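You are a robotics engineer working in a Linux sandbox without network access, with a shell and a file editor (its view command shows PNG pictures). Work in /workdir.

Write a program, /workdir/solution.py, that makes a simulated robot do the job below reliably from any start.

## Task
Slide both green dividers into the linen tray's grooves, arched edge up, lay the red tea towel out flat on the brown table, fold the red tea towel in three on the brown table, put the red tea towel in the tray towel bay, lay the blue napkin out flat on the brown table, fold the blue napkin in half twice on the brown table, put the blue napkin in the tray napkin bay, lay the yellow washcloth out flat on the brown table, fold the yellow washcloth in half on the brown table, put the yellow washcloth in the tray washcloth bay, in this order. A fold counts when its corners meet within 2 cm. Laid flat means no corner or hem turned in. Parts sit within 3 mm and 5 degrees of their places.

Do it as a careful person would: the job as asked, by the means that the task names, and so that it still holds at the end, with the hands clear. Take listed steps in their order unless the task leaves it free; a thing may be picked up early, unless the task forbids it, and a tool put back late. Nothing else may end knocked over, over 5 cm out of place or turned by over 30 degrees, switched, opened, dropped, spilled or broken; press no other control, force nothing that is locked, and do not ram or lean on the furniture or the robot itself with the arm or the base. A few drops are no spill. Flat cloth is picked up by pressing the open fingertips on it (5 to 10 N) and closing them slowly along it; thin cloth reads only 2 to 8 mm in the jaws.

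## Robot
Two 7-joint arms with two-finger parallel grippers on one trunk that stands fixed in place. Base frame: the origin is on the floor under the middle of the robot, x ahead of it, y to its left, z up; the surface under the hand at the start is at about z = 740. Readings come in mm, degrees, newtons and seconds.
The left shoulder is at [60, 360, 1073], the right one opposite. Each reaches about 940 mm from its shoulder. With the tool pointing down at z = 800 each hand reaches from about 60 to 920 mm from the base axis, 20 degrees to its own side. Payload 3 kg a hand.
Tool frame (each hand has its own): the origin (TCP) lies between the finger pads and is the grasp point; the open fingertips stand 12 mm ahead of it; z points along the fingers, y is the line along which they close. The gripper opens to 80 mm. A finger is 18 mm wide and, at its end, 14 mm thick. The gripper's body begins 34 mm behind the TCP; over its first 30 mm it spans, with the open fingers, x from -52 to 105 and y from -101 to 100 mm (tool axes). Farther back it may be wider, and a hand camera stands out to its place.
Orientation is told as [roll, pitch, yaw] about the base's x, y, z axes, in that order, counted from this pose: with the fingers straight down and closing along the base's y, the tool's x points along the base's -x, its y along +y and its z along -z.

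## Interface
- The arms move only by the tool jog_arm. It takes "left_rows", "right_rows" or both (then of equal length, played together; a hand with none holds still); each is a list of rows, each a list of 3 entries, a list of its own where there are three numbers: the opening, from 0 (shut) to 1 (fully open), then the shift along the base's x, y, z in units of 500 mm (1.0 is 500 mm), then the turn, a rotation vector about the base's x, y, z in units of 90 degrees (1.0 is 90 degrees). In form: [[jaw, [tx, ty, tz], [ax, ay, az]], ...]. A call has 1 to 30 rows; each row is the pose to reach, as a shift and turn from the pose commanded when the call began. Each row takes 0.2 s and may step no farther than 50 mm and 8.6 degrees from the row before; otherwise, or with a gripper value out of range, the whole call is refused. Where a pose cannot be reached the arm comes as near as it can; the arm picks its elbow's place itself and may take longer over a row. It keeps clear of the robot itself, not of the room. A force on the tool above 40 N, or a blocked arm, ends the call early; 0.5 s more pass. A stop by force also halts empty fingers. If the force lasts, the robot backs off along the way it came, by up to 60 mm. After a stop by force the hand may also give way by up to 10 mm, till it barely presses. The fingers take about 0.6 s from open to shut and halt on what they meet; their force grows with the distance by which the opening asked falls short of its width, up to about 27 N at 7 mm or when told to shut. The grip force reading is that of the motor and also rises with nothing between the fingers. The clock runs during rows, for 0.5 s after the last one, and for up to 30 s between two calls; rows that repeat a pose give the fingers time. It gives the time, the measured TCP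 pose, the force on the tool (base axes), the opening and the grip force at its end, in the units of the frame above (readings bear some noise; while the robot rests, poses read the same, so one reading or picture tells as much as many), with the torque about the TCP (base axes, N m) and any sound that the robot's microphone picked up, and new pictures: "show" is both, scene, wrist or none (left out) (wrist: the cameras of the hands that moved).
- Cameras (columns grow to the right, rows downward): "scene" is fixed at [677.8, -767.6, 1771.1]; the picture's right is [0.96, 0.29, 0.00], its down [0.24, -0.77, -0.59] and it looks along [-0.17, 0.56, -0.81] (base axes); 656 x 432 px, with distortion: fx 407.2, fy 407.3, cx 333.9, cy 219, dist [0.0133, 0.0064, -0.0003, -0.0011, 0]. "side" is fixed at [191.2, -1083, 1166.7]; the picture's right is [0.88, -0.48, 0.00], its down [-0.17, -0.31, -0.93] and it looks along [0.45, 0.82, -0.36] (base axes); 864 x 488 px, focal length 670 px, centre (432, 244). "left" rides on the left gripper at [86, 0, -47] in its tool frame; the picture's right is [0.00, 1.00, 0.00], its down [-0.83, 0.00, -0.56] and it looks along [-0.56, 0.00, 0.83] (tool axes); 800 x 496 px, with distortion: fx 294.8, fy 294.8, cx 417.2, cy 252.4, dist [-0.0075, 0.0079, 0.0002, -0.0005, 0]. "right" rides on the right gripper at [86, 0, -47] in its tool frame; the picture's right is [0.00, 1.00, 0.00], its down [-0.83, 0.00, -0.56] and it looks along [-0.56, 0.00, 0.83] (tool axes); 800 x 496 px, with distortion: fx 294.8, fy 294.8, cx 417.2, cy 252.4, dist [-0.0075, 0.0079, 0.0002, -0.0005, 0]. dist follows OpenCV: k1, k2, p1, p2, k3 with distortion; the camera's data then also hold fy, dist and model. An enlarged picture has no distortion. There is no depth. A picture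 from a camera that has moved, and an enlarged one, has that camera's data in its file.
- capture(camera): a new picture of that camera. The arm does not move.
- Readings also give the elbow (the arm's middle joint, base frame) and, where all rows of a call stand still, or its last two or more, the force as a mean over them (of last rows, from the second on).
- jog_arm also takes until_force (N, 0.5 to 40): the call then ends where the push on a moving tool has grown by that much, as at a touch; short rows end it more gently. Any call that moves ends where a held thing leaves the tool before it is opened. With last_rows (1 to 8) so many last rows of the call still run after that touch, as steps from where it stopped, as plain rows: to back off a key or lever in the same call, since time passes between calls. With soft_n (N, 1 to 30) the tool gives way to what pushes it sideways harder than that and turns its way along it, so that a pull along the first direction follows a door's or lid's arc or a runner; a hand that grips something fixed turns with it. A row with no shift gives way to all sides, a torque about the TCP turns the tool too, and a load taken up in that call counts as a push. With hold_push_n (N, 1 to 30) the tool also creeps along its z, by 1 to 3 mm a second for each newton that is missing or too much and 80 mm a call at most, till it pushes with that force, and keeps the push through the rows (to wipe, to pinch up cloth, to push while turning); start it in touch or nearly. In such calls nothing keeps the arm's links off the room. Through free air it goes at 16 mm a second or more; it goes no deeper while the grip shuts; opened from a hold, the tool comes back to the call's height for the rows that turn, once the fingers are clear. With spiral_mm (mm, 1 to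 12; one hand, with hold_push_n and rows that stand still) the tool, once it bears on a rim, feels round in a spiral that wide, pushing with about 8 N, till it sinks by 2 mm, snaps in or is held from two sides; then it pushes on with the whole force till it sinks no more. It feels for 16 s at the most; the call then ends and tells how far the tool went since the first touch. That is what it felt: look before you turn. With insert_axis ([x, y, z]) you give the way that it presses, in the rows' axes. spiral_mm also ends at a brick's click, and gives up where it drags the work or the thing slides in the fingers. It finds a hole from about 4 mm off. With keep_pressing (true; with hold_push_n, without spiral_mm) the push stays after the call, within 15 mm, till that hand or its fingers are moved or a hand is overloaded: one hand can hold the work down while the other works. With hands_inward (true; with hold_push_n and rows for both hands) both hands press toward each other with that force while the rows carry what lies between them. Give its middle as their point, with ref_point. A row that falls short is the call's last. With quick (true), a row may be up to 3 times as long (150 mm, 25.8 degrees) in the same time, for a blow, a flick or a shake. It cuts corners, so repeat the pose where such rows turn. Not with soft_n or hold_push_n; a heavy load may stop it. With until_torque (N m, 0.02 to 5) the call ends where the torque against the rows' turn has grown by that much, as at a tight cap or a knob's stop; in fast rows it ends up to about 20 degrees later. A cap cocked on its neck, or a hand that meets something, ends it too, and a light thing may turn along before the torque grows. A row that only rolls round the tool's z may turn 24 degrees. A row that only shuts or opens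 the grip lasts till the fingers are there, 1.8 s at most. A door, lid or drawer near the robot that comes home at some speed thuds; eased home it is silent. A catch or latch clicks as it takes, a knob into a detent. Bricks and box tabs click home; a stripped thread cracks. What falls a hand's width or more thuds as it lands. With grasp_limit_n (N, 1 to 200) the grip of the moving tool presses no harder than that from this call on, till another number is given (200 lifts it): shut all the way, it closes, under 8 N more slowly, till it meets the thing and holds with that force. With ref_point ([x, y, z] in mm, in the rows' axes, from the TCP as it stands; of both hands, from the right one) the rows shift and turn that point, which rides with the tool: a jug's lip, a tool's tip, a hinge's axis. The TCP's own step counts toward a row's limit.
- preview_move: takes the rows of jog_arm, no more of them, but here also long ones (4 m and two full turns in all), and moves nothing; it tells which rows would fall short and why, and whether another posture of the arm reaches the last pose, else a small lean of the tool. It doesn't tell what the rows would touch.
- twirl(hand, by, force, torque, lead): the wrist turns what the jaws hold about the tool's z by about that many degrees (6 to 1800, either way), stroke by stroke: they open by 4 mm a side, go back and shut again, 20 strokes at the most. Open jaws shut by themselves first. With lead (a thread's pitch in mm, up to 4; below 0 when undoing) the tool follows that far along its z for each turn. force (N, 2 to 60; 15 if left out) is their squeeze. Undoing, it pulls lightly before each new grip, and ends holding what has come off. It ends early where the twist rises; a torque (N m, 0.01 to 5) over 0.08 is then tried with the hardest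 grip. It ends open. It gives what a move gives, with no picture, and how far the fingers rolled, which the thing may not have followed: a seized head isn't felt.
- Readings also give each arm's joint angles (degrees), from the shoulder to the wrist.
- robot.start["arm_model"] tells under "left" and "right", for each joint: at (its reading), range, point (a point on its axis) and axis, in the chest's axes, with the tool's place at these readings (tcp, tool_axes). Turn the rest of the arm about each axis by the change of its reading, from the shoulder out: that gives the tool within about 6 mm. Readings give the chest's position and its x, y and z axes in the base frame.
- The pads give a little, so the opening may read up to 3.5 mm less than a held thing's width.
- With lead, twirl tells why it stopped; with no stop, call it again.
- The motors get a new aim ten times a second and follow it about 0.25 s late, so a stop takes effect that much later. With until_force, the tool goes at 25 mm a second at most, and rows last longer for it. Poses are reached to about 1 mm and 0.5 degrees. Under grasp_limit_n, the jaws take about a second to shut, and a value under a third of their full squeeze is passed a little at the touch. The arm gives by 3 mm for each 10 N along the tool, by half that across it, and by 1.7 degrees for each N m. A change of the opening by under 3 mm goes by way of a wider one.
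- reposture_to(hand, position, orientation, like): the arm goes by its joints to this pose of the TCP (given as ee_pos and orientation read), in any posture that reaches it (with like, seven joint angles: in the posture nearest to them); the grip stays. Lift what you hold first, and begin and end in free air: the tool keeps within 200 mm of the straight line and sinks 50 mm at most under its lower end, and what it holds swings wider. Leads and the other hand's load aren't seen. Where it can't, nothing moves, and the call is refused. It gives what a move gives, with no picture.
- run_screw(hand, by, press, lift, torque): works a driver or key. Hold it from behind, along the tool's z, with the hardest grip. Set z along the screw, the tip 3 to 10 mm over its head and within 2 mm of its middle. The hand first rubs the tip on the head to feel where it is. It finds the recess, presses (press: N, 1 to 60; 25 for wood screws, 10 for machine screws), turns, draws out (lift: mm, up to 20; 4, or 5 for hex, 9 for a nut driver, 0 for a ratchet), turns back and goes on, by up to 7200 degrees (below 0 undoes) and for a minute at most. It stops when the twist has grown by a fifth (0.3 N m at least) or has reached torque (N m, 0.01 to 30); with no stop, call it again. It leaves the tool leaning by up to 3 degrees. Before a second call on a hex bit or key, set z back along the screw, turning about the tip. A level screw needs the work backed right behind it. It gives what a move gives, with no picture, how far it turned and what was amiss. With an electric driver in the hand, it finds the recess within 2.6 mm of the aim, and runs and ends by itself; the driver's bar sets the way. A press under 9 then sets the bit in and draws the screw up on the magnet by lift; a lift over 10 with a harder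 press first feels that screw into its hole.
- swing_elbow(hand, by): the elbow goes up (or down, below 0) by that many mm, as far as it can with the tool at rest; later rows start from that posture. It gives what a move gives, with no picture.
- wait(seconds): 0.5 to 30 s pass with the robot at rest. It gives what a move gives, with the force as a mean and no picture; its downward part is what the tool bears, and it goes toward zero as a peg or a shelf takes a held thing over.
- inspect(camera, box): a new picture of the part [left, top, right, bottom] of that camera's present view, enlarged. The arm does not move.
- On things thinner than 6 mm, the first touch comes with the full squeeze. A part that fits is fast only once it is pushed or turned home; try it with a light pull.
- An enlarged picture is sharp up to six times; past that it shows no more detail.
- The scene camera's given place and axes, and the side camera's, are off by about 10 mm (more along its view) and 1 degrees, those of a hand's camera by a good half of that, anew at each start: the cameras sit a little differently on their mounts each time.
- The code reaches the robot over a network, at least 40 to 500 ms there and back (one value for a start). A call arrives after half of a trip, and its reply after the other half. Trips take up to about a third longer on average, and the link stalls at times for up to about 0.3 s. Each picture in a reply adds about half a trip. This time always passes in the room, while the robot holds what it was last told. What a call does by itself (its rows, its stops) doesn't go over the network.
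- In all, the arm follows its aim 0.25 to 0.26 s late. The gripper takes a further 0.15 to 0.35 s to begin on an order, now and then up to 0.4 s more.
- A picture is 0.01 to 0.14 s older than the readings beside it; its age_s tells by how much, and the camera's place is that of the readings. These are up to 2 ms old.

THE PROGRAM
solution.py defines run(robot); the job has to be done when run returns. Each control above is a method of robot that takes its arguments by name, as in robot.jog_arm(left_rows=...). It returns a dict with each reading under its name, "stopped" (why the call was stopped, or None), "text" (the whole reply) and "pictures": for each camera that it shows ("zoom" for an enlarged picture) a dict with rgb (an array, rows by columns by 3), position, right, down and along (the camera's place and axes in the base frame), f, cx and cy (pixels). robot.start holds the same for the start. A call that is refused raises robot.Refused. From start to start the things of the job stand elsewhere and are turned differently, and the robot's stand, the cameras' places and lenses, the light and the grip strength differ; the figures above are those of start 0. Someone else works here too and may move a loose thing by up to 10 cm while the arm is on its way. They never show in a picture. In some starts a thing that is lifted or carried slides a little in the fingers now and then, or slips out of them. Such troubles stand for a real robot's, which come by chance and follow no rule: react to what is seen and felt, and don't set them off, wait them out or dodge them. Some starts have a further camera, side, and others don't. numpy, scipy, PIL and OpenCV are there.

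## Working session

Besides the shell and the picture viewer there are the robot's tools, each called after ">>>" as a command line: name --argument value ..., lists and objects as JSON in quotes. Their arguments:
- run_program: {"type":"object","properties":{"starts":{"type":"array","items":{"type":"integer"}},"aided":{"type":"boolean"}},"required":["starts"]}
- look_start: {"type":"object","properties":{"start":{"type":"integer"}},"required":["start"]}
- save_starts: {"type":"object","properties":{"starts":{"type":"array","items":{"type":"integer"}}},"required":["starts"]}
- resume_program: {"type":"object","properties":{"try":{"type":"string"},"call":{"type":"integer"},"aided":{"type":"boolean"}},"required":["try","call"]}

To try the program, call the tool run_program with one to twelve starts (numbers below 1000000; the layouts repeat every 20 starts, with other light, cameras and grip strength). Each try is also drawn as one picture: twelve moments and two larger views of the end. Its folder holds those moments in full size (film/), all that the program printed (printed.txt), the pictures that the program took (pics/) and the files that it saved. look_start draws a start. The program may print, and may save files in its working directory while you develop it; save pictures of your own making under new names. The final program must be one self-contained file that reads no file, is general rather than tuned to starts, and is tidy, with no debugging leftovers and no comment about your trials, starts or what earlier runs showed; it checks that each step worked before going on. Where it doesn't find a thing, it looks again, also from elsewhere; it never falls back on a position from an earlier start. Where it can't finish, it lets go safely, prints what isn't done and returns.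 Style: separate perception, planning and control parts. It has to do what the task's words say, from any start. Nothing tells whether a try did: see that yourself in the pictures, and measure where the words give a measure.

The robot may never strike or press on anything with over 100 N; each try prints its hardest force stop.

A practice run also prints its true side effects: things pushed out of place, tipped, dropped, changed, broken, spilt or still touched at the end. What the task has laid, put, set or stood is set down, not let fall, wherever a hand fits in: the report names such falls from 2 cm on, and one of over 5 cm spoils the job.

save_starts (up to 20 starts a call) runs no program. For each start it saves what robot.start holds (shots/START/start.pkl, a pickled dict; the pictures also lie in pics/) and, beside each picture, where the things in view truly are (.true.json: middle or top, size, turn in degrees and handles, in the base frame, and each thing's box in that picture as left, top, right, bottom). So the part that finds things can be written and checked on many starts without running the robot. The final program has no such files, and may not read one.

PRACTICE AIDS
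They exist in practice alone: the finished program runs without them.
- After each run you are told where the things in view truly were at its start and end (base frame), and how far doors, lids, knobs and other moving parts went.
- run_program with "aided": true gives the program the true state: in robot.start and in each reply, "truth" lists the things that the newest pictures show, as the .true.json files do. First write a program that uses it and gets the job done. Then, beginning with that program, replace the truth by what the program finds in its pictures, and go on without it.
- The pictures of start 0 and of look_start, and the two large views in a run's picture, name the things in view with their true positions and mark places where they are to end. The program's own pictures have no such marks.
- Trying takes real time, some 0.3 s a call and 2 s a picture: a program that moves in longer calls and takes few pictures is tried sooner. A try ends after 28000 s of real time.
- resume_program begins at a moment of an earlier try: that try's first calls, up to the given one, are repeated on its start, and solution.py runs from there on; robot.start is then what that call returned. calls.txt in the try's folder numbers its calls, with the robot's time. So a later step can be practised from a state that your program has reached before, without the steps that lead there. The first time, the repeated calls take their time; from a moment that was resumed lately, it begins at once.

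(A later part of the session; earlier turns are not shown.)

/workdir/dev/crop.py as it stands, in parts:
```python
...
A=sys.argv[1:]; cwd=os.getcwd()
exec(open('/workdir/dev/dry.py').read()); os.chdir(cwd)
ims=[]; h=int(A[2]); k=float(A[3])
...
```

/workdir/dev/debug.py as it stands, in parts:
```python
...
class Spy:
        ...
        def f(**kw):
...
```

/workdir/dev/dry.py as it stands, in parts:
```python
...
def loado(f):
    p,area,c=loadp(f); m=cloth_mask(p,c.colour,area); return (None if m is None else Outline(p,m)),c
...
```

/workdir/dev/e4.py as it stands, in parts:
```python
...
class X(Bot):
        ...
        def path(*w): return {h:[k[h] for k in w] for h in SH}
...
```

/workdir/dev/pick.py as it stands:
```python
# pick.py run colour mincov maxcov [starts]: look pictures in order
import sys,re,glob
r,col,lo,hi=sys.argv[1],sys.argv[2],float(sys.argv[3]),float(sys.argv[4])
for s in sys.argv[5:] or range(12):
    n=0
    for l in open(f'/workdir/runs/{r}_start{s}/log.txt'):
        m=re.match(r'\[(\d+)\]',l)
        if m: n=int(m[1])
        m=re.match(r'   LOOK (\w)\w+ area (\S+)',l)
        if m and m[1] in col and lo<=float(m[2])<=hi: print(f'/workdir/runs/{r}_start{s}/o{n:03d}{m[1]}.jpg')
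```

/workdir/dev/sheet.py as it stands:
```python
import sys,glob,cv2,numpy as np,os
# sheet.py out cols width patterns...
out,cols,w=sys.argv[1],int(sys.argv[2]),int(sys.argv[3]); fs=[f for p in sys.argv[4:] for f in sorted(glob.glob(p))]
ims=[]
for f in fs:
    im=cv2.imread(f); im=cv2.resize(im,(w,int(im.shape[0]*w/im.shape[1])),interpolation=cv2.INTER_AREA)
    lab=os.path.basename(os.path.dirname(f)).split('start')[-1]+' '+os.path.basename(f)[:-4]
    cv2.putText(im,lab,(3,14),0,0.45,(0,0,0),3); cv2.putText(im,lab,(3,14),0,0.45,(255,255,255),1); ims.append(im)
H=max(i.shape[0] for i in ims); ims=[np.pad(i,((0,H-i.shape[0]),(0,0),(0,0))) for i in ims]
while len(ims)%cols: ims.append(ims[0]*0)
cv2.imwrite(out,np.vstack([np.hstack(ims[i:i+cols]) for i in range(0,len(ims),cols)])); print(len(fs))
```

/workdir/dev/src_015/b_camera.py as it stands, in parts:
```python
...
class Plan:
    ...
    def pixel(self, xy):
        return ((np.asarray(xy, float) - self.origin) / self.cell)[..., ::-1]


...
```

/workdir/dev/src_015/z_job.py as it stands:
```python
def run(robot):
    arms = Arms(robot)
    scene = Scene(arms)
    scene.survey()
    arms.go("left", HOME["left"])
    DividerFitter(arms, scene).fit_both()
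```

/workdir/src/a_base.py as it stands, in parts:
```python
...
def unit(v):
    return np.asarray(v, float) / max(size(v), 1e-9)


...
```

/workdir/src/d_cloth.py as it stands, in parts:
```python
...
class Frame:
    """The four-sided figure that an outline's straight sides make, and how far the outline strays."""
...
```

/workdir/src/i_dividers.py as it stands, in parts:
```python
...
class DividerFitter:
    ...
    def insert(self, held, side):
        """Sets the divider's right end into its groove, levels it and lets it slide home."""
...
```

View /workdir/v/a.png

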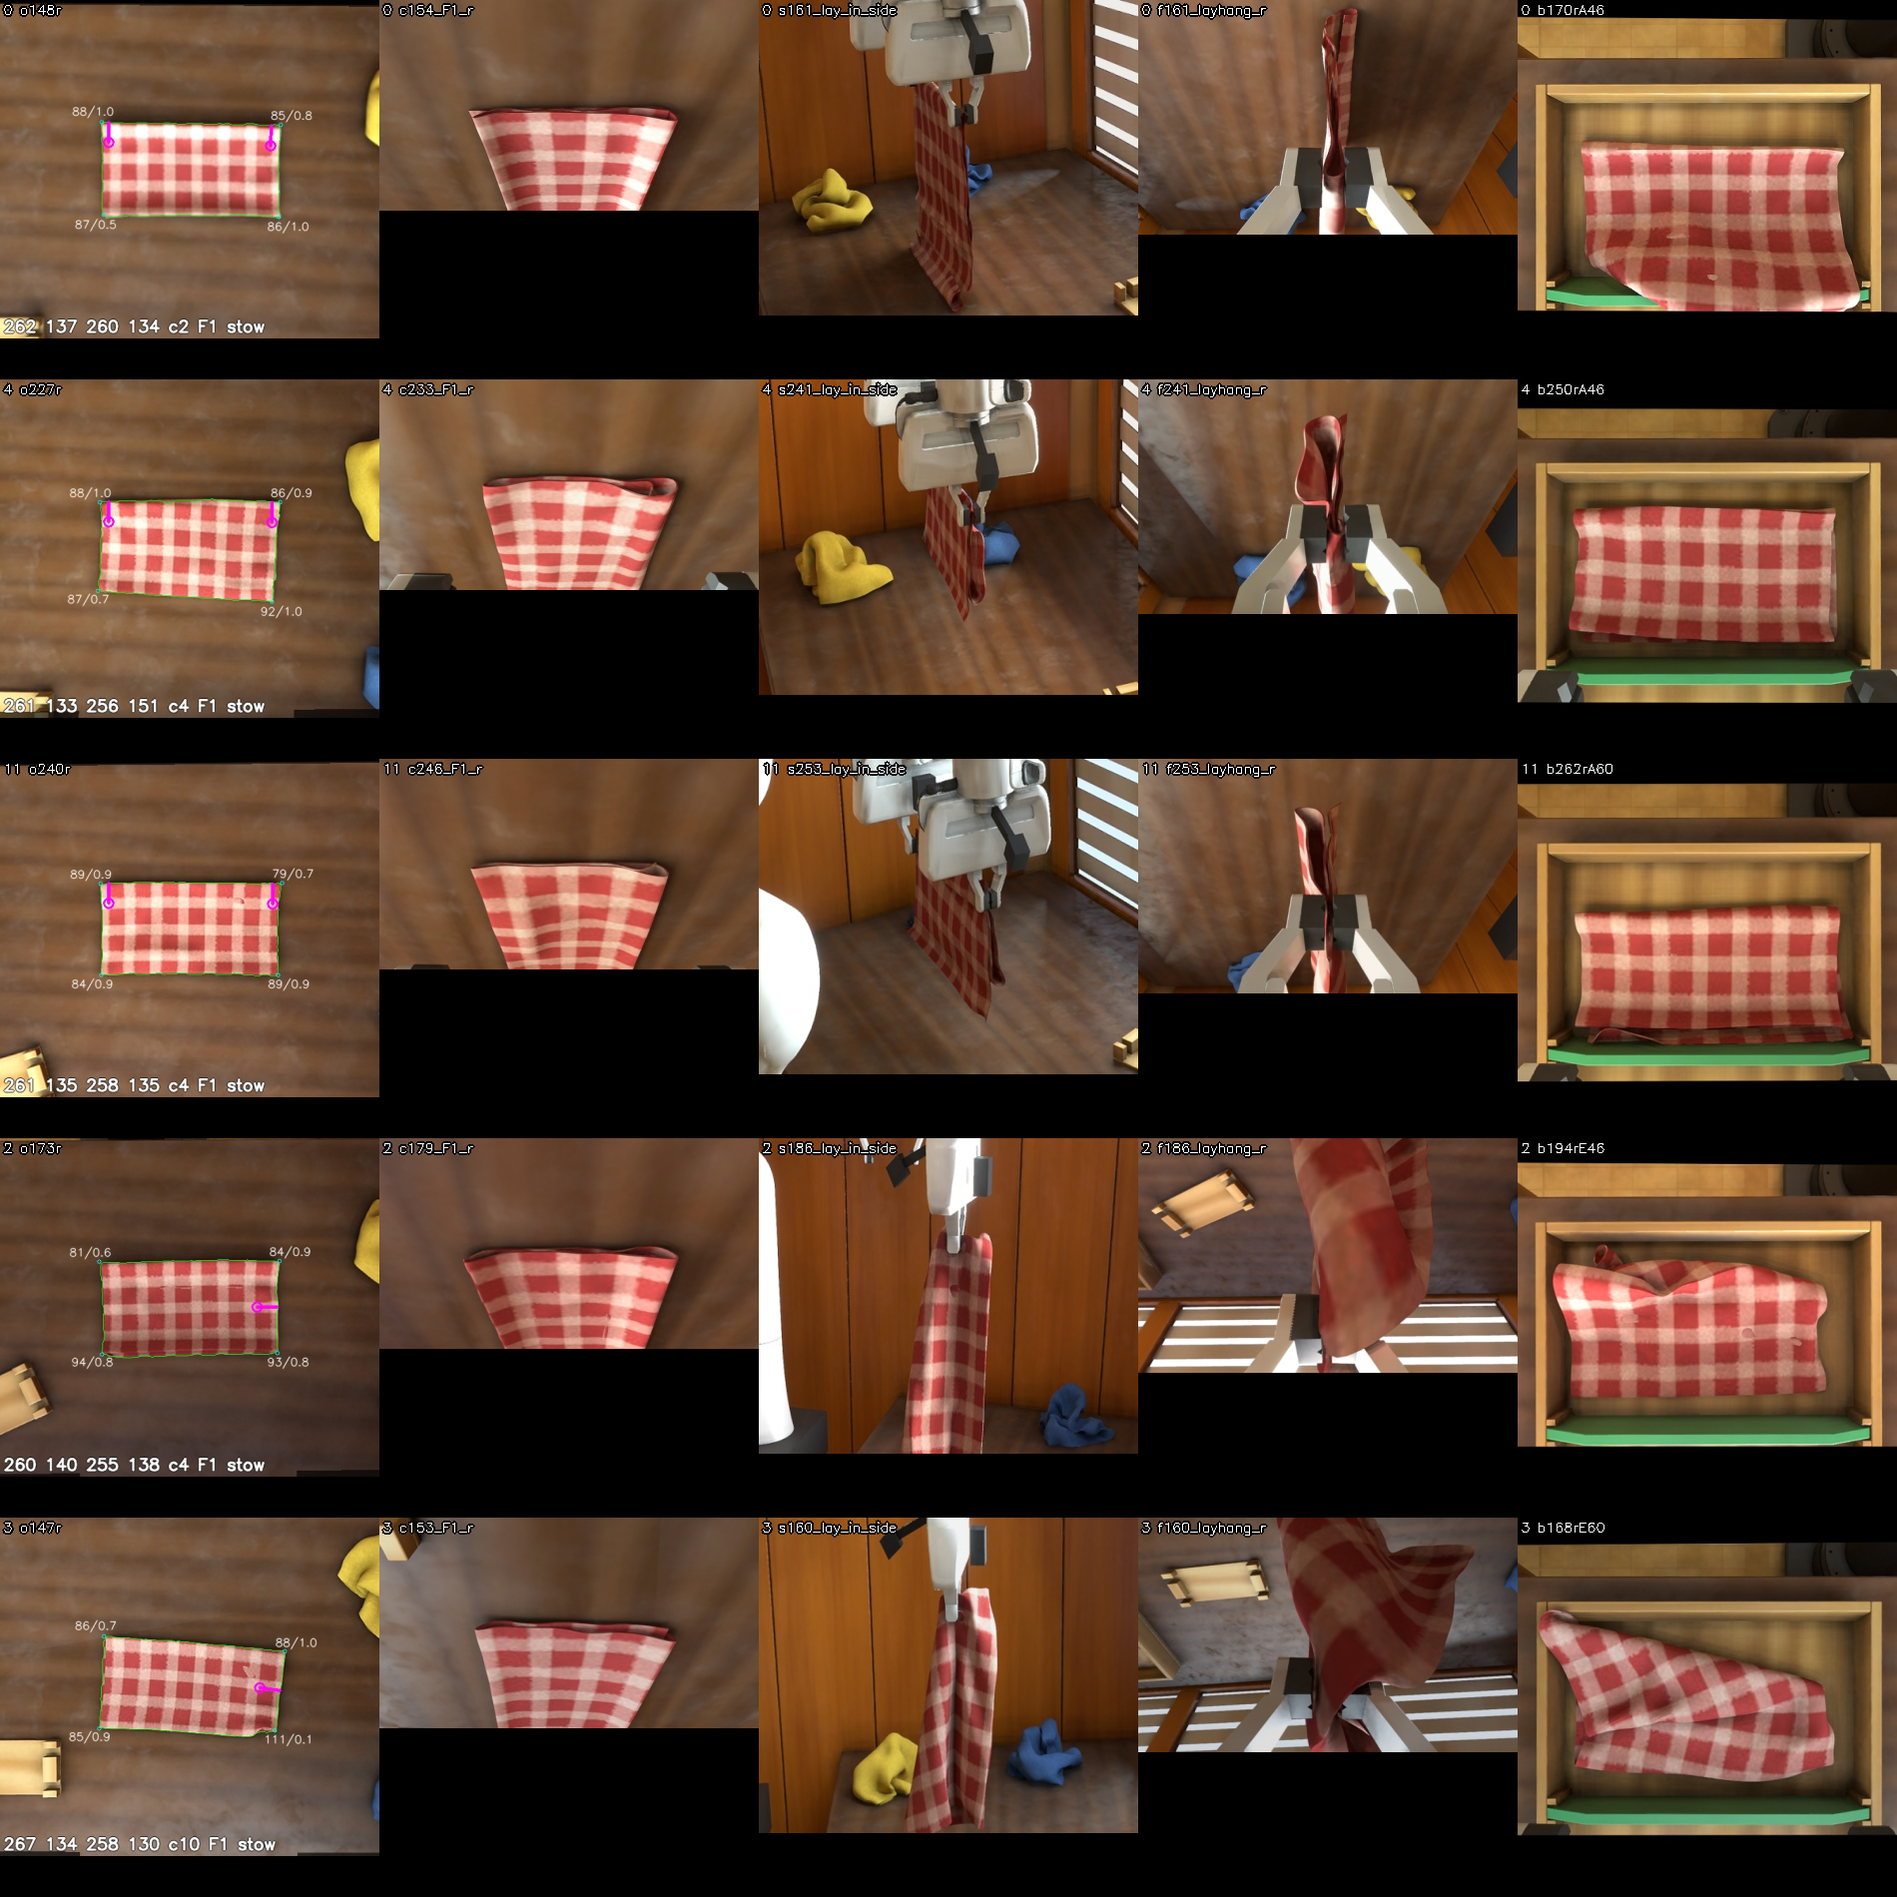

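```bash
cd /workdir; python3 - <<'E'
import glob,subprocess,re
fs=[]
for s,n in ((0,139),(2,None),(3,138),(4,218),(11,None)):
    d=f'runs/017_start{s}/'
    b=sorted(glob.glob(d+'b[0-9][0-9][0-9]r*.jpg'))[0]; n=int(b.split('/')[-1][1:4])
    def last(p): return [f for f in sorted(glob.glob(d+p)) if int(f.split('/')[-1][1:4])<n][-1]
    fs+=[last('s*drape_side.jpg'),last('f*drahang_l.jpg'),last('f*drahang_r.jpg'),last('f*dralaid_r.jpg')]
subprocess.run(['python3','dev/sheet.py','v/a.png','4','480']+fs)
E
```

```text
20
```

View /workdir/v/a.png

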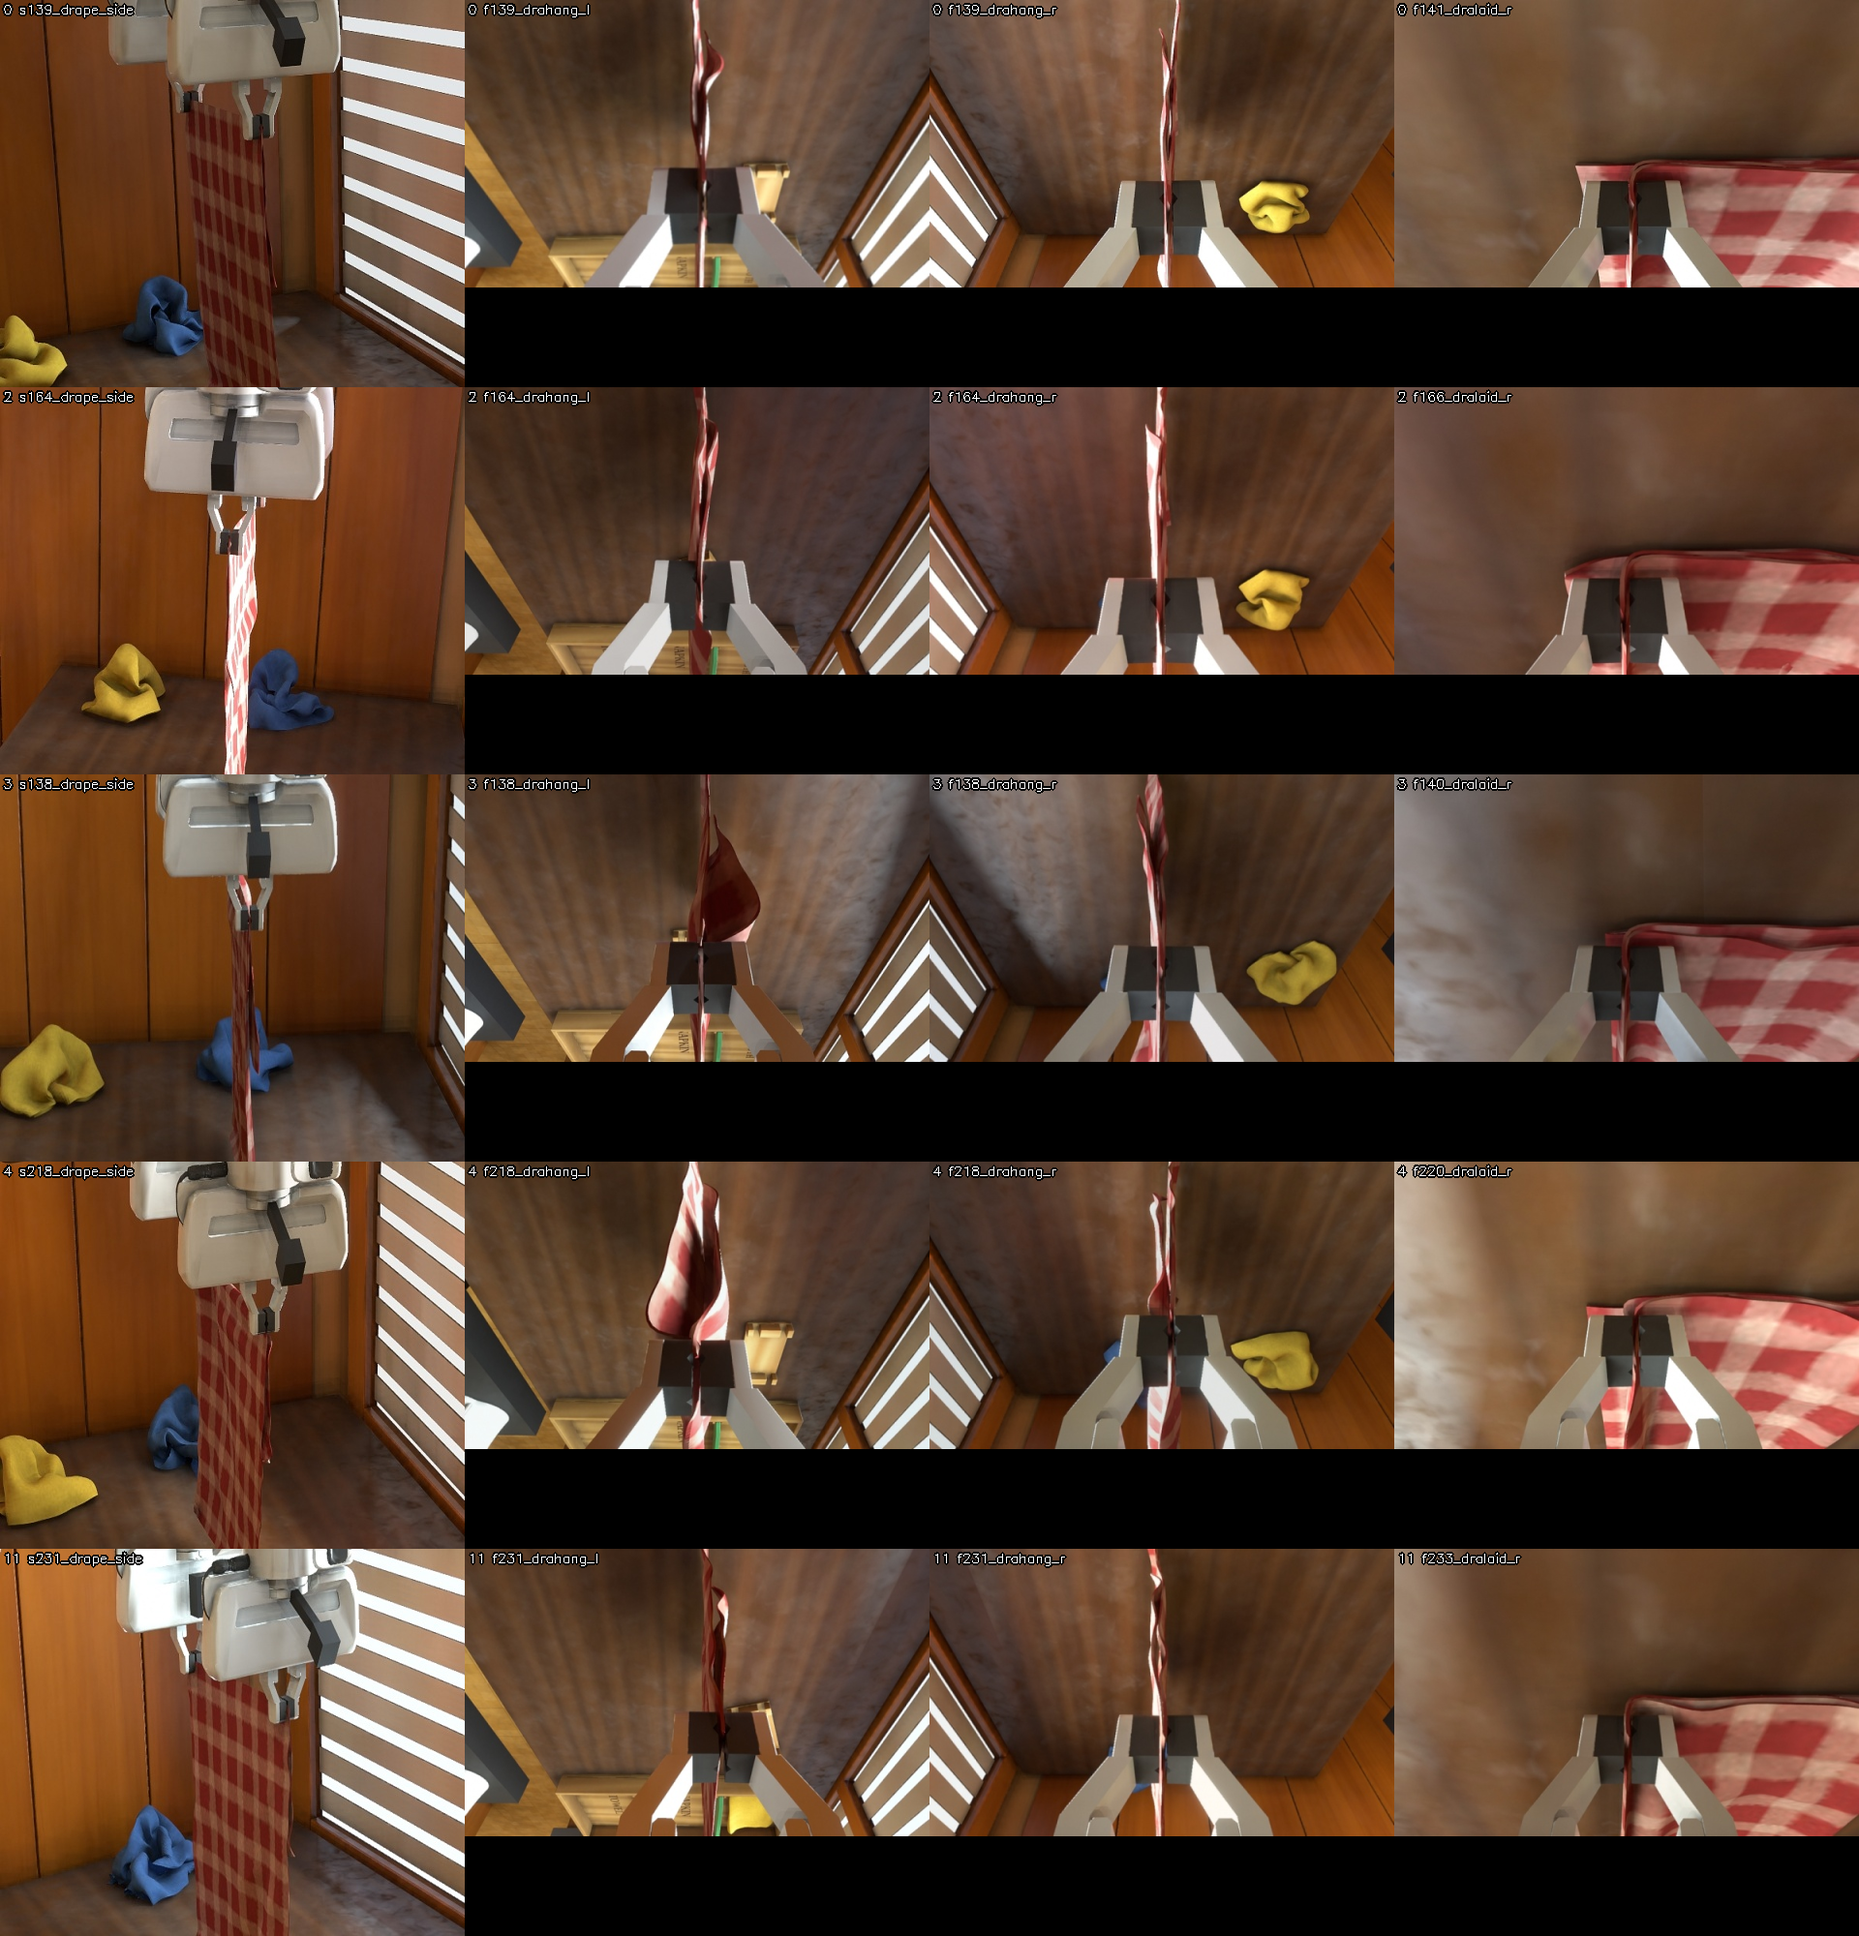

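```bash
cd /workdir; python3 - <<'E'
import glob,subprocess,re,cv2,numpy as np
fs=[]
for s in (7,9,10,11): 
    d=f'runs/017_start{s}/'
    log=open(d+'log.txt').read()
    for f in sorted(glob.glob(d+'s*drape_side.jpg')):
        n=int(f.split('/')[-1][1:4]); o=[g for g in sorted(glob.glob(d+'o*.jpg')) if int(g.split('/')[-1][1:4])<n][-1]
        if o[-5]=='y': fs+=[f]+[g for g in sorted(glob.glob(d+'f*drahang*')) if abs(int(g.split('/')[-1][1:4])-n)<3]
for s in (0,2,5,6,8):
    d=f'runs/017_start{s}/'
    for f in sorted(glob.glob(d+'s*drape_side.jpg')):
        n=int(f.split('/')[-1][1:4]); o=[g for g in sorted(glob.glob(d+'o*.jpg')) if int(g.split('/')[-1][1:4])<n][-1]
        if o[-5]=='b': fs+=[f]; break
subprocess.run(['python3','dev/sheet.py','v/a.png','5','400']+fs)
E
```

```text
20
```

View /workdir/v/a.png

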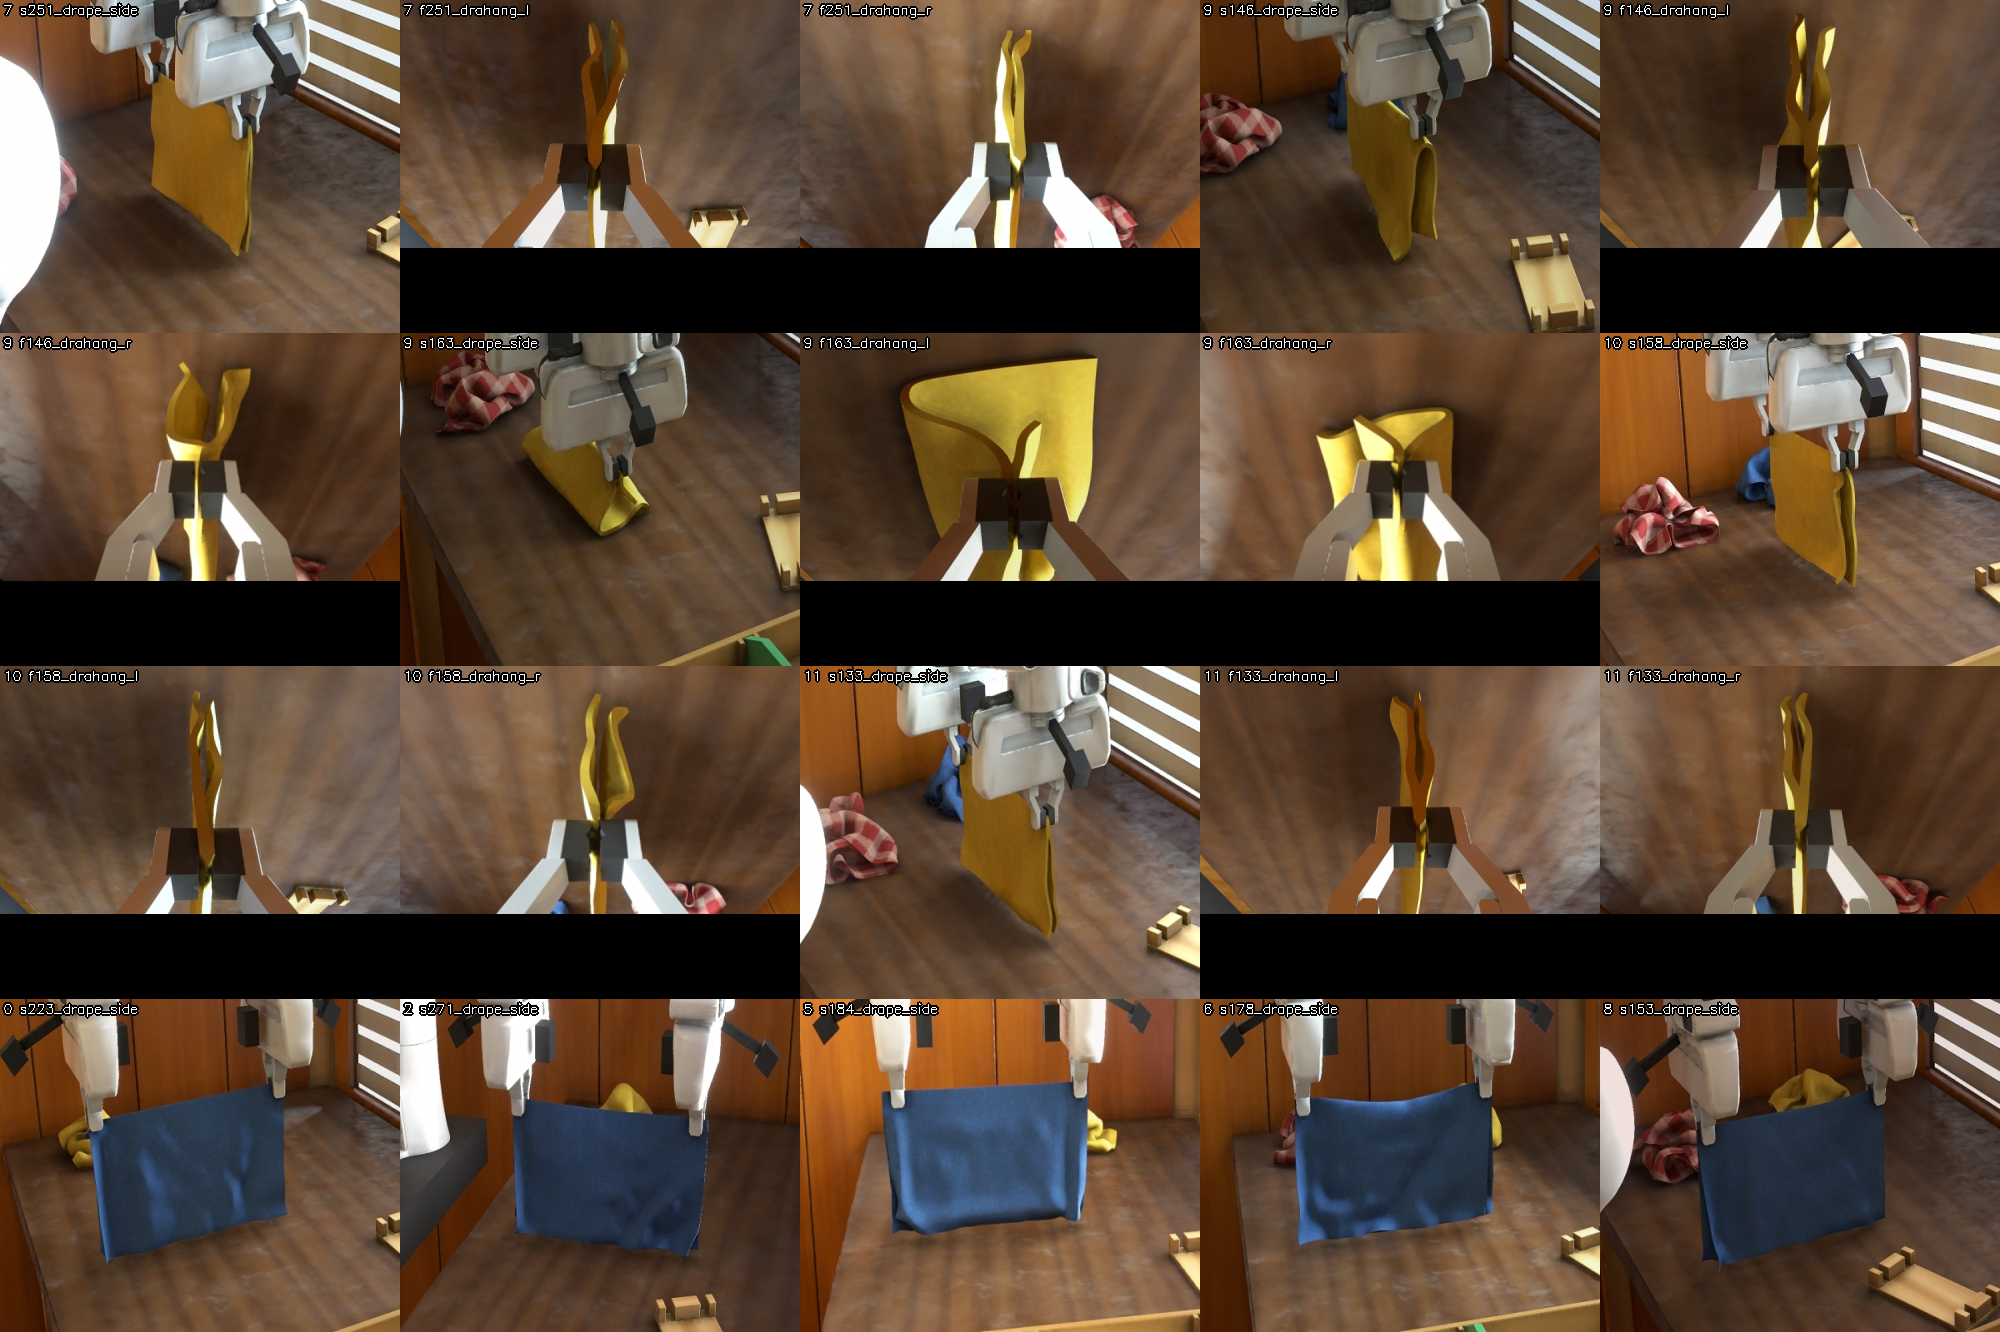

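```bash
cd /workdir; cat dev/dry.py | head -40; cat dev/crop.py; cat > /tmp/c1.py <<'E'
import sys; sys.path.insert(0,'/workdir/dev'); sys.path.insert(0,'/workdir')
from dry import *
import subprocess,glob
fs=subprocess.run('python3 dev/pick.py 017 rby 0.94 1.2; python3 dev/pick.py 015 rby 0.94 1.2',shell=True,capture_output=True,text=True).stdout.split()
items=[]
for f in fs:
    o=loado(f[:-9]+'p'+f[-8:-5]+'.pkl'); o=o[0] if isinstance(o,tuple) else o; F=Frame(o)
    for c,cut in zip(F.corners,F.cut):
        u,v=o.plan.pixel(c+unit(o.centre-c)*14)
        im=cv2.getRectSubPix(o.plan.rgb[:,:,::-1].copy(),(56,56),(float(u),float(v)))
        items.append((cut,cv2.resize(im,(140,140),interpolation=cv2.INTER_CUBIC)))
items.sort(key=lambda t:t[0]); print(np.histogram([c for c,_ in items],np.arange(0,24,1))[0])
sel=[t for t in items if 3.5<t[0]<16]; sel=sel[::max(1,len(sel)//90)][:112]
ims=[]
for c,im in sel: cv2.putText(im,'%.1f'%c,(2,14),0,0.5,(255,255,255),1); ims.append(im)
while len(ims)%14: ims.append(ims[0]*0)
cv2.imwrite('v/a.png',np.vstack([np.hstack(ims[i:i+14]) for i in range(0,len(ims),14)]))
E
python3 /tmp/c1.py
```

```text
# dry run of the cloth moves against a perfect fake robot, on a saved outline
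import sys,pickle,glob,numpy as np
src=open('/workdir/solution.py').read(); exec(src)
os.chdir('/tmp')
class Fake:
    Refused=Exception
    def __init__(s):
        s.start=pickle.load(open('/workdir/shots/0/start.pkl','rb')); s.r=dict(s.start); s.P={h:Pose(vec(*s.start[h+'_ee_pos']),tool()) for h in HANDS}; s.worst=[]
    def inspect(s,**kw): return {'pictures':{'zoom':s.start['pictures']['left']}}
    def capture(s,**kw): return s.inspect()
    def preview_move(s,**kw): return {'text':'ok'}
    def reposture_to(s,hand,position,orientation,like):
        r,p,y=orientation; s.P[hand]=Pose(vec(*position),tool(y,p,r)); s.r[hand+'_ee_pos']=position; s.r[hand+'_orientation']=orientation; s.r['t']+=2.5; s.r['stopped']=None
        return dict(s.r)
    def jog_arm(s,**kw):
        n=0
        for h in HANDS:
            rows=kw.get(h+'_rows')
            if not rows: continue
            b=s.P[h]; prev=b; n=len(rows); assert n<=30
            for j,t,a in rows:
                p=Pose(b.at+500*vec(*t),Rotation.from_rotvec(vec(*a)*90,degrees=True).as_matrix()@b.axes)
                assert 0<=j<=1 and size(p.at-prev.at)<=50 and angle_of(p.axes@prev.axes.T)<=8.6,(j,size(p.at-prev.at),angle_of(p.axes@prev.axes.T)); prev=p
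                if reach_margin(h,p)<3 or abs(twist(h,p))>158: s.worst.append((sys._getframe(3).f_code.co_name,h,p.at.round(),round(reach_margin(h,p)),round(twist(h,p))))
            s.P[h]=p; s.r[h+'_ee_pos']=p.at.tolist(); s.r[h+'_orientation']=Rotation.from_matrix(p.axes@np.diag([-1.,1,-1])).as_euler('xyz',degrees=True).tolist(); s.r[h+'_gripper_width']=max(80*j,3)
        s.r['t']+=0.2*n+0.8; s.r['stopped']=None
        return dict(s.r)

def rect(x0,x1,y0,y1):
    p=Plan.__new__(Plan); p.origin=vec(100,-300); p.cell=1.; st=np.arange(860.); p.xy=p.origin+np.stack(np.meshgrid(st,st,indexing='ij'),-1); p.seen=np.ones((860,860),bool); p.rgb=np.zeros((860,860,3),np.uint8)
    return Outline(p,(p.xy[...,0]>x0)&(p.xy[...,0]<x1)&(p.xy[...,1]>y0)&(p.xy[...,1]<y1))
C={c.colour:c for c in CLOTHS}
def loadp(f):
    png,origin,seen,colour,nx,wy=pickle.load(open(f,'rb'))
    p=Plan.__new__(Plan); p.origin=origin; p.cell=1.; st=np.arange(860.); p.xy=p.origin+np.stack(np.meshgrid(st,st,indexing='ij'),-1)
    p.seen=np.unpackbits(seen)[:860*860].reshape(860,860)>0; p.rgb=cv2.imdecode(png,1)
    x,y=np.moveaxis(p.xy,-1,0); area=(x>nx+3)&(x<nx+690)&(y<wy-4)&(y>-310)
    return p,area,C[colour]
def loado(f):
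    p,area,c=loadp(f); m=cloth_mask(p,c.colour,area); return (None if m is None else Outline(p,m)),c
# crop.py out cols half scale pkl...: enlarged plan pictures round the cloth
import sys,os
A=sys.argv[1:]; cwd=os.getcwd()
exec(open('/workdir/dev/dry.py').read()); os.chdir(cwd)
ims=[]; h=int(A[2]); k=float(A[3])
for f in A[4:]:
    f=f if f.endswith('pkl') else os.path.dirname(f)+'/p'+os.path.basename(f)[1:4]+'.pkl'
    o,c=loado(f); q=np.round(o.plan.pixel(o.centre)).astype(int)+300
    im=np.pad(o.plan.rgb[:,:,::-1],((300,300),(300,300),(0,0)))[q[1]-h:q[1]+h,q[0]-h:q[0]+h]
    im=cv2.resize(im,None,fx=k,fy=k,interpolation=cv2.INTER_CUBIC); cv2.putText(im,f.split('start')[-1][:-4],(3,14),0,0.5,(255,255,255),1); ims.append(im)
cv2.imwrite(A[0],tile(ims,int(A[1]),ims[0].shape[1]))
[0 0 0 0 0 0 0 0 0 0 0 0 0 0 0 0 0 0 0 0 0 0 0]Traceback (most recent call last):
  File "/tmp/c1.py", line 17, in <module>
    cv2.imwrite('v/a.png',np.vstack([np.hstack(ims[i:i+14]) for i in range(0,len(ims),14)]))
                          ~~~~~~~~~^^^^^^^^^^^^^^^^^^^^^^^^^^^^^^^^^^^^^^^^^^^^^^^^^^^^^^^^
    return _nx.concatenate(arrs, 0, dtype=dtype, casting=casting)
           ~~~~~~~~~~~~~~~^^^^^^^^^^^^^^^^^^^^^^^^^^^^^^^^^^^^^^^
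ValueError: need at least one array to concatenate
```

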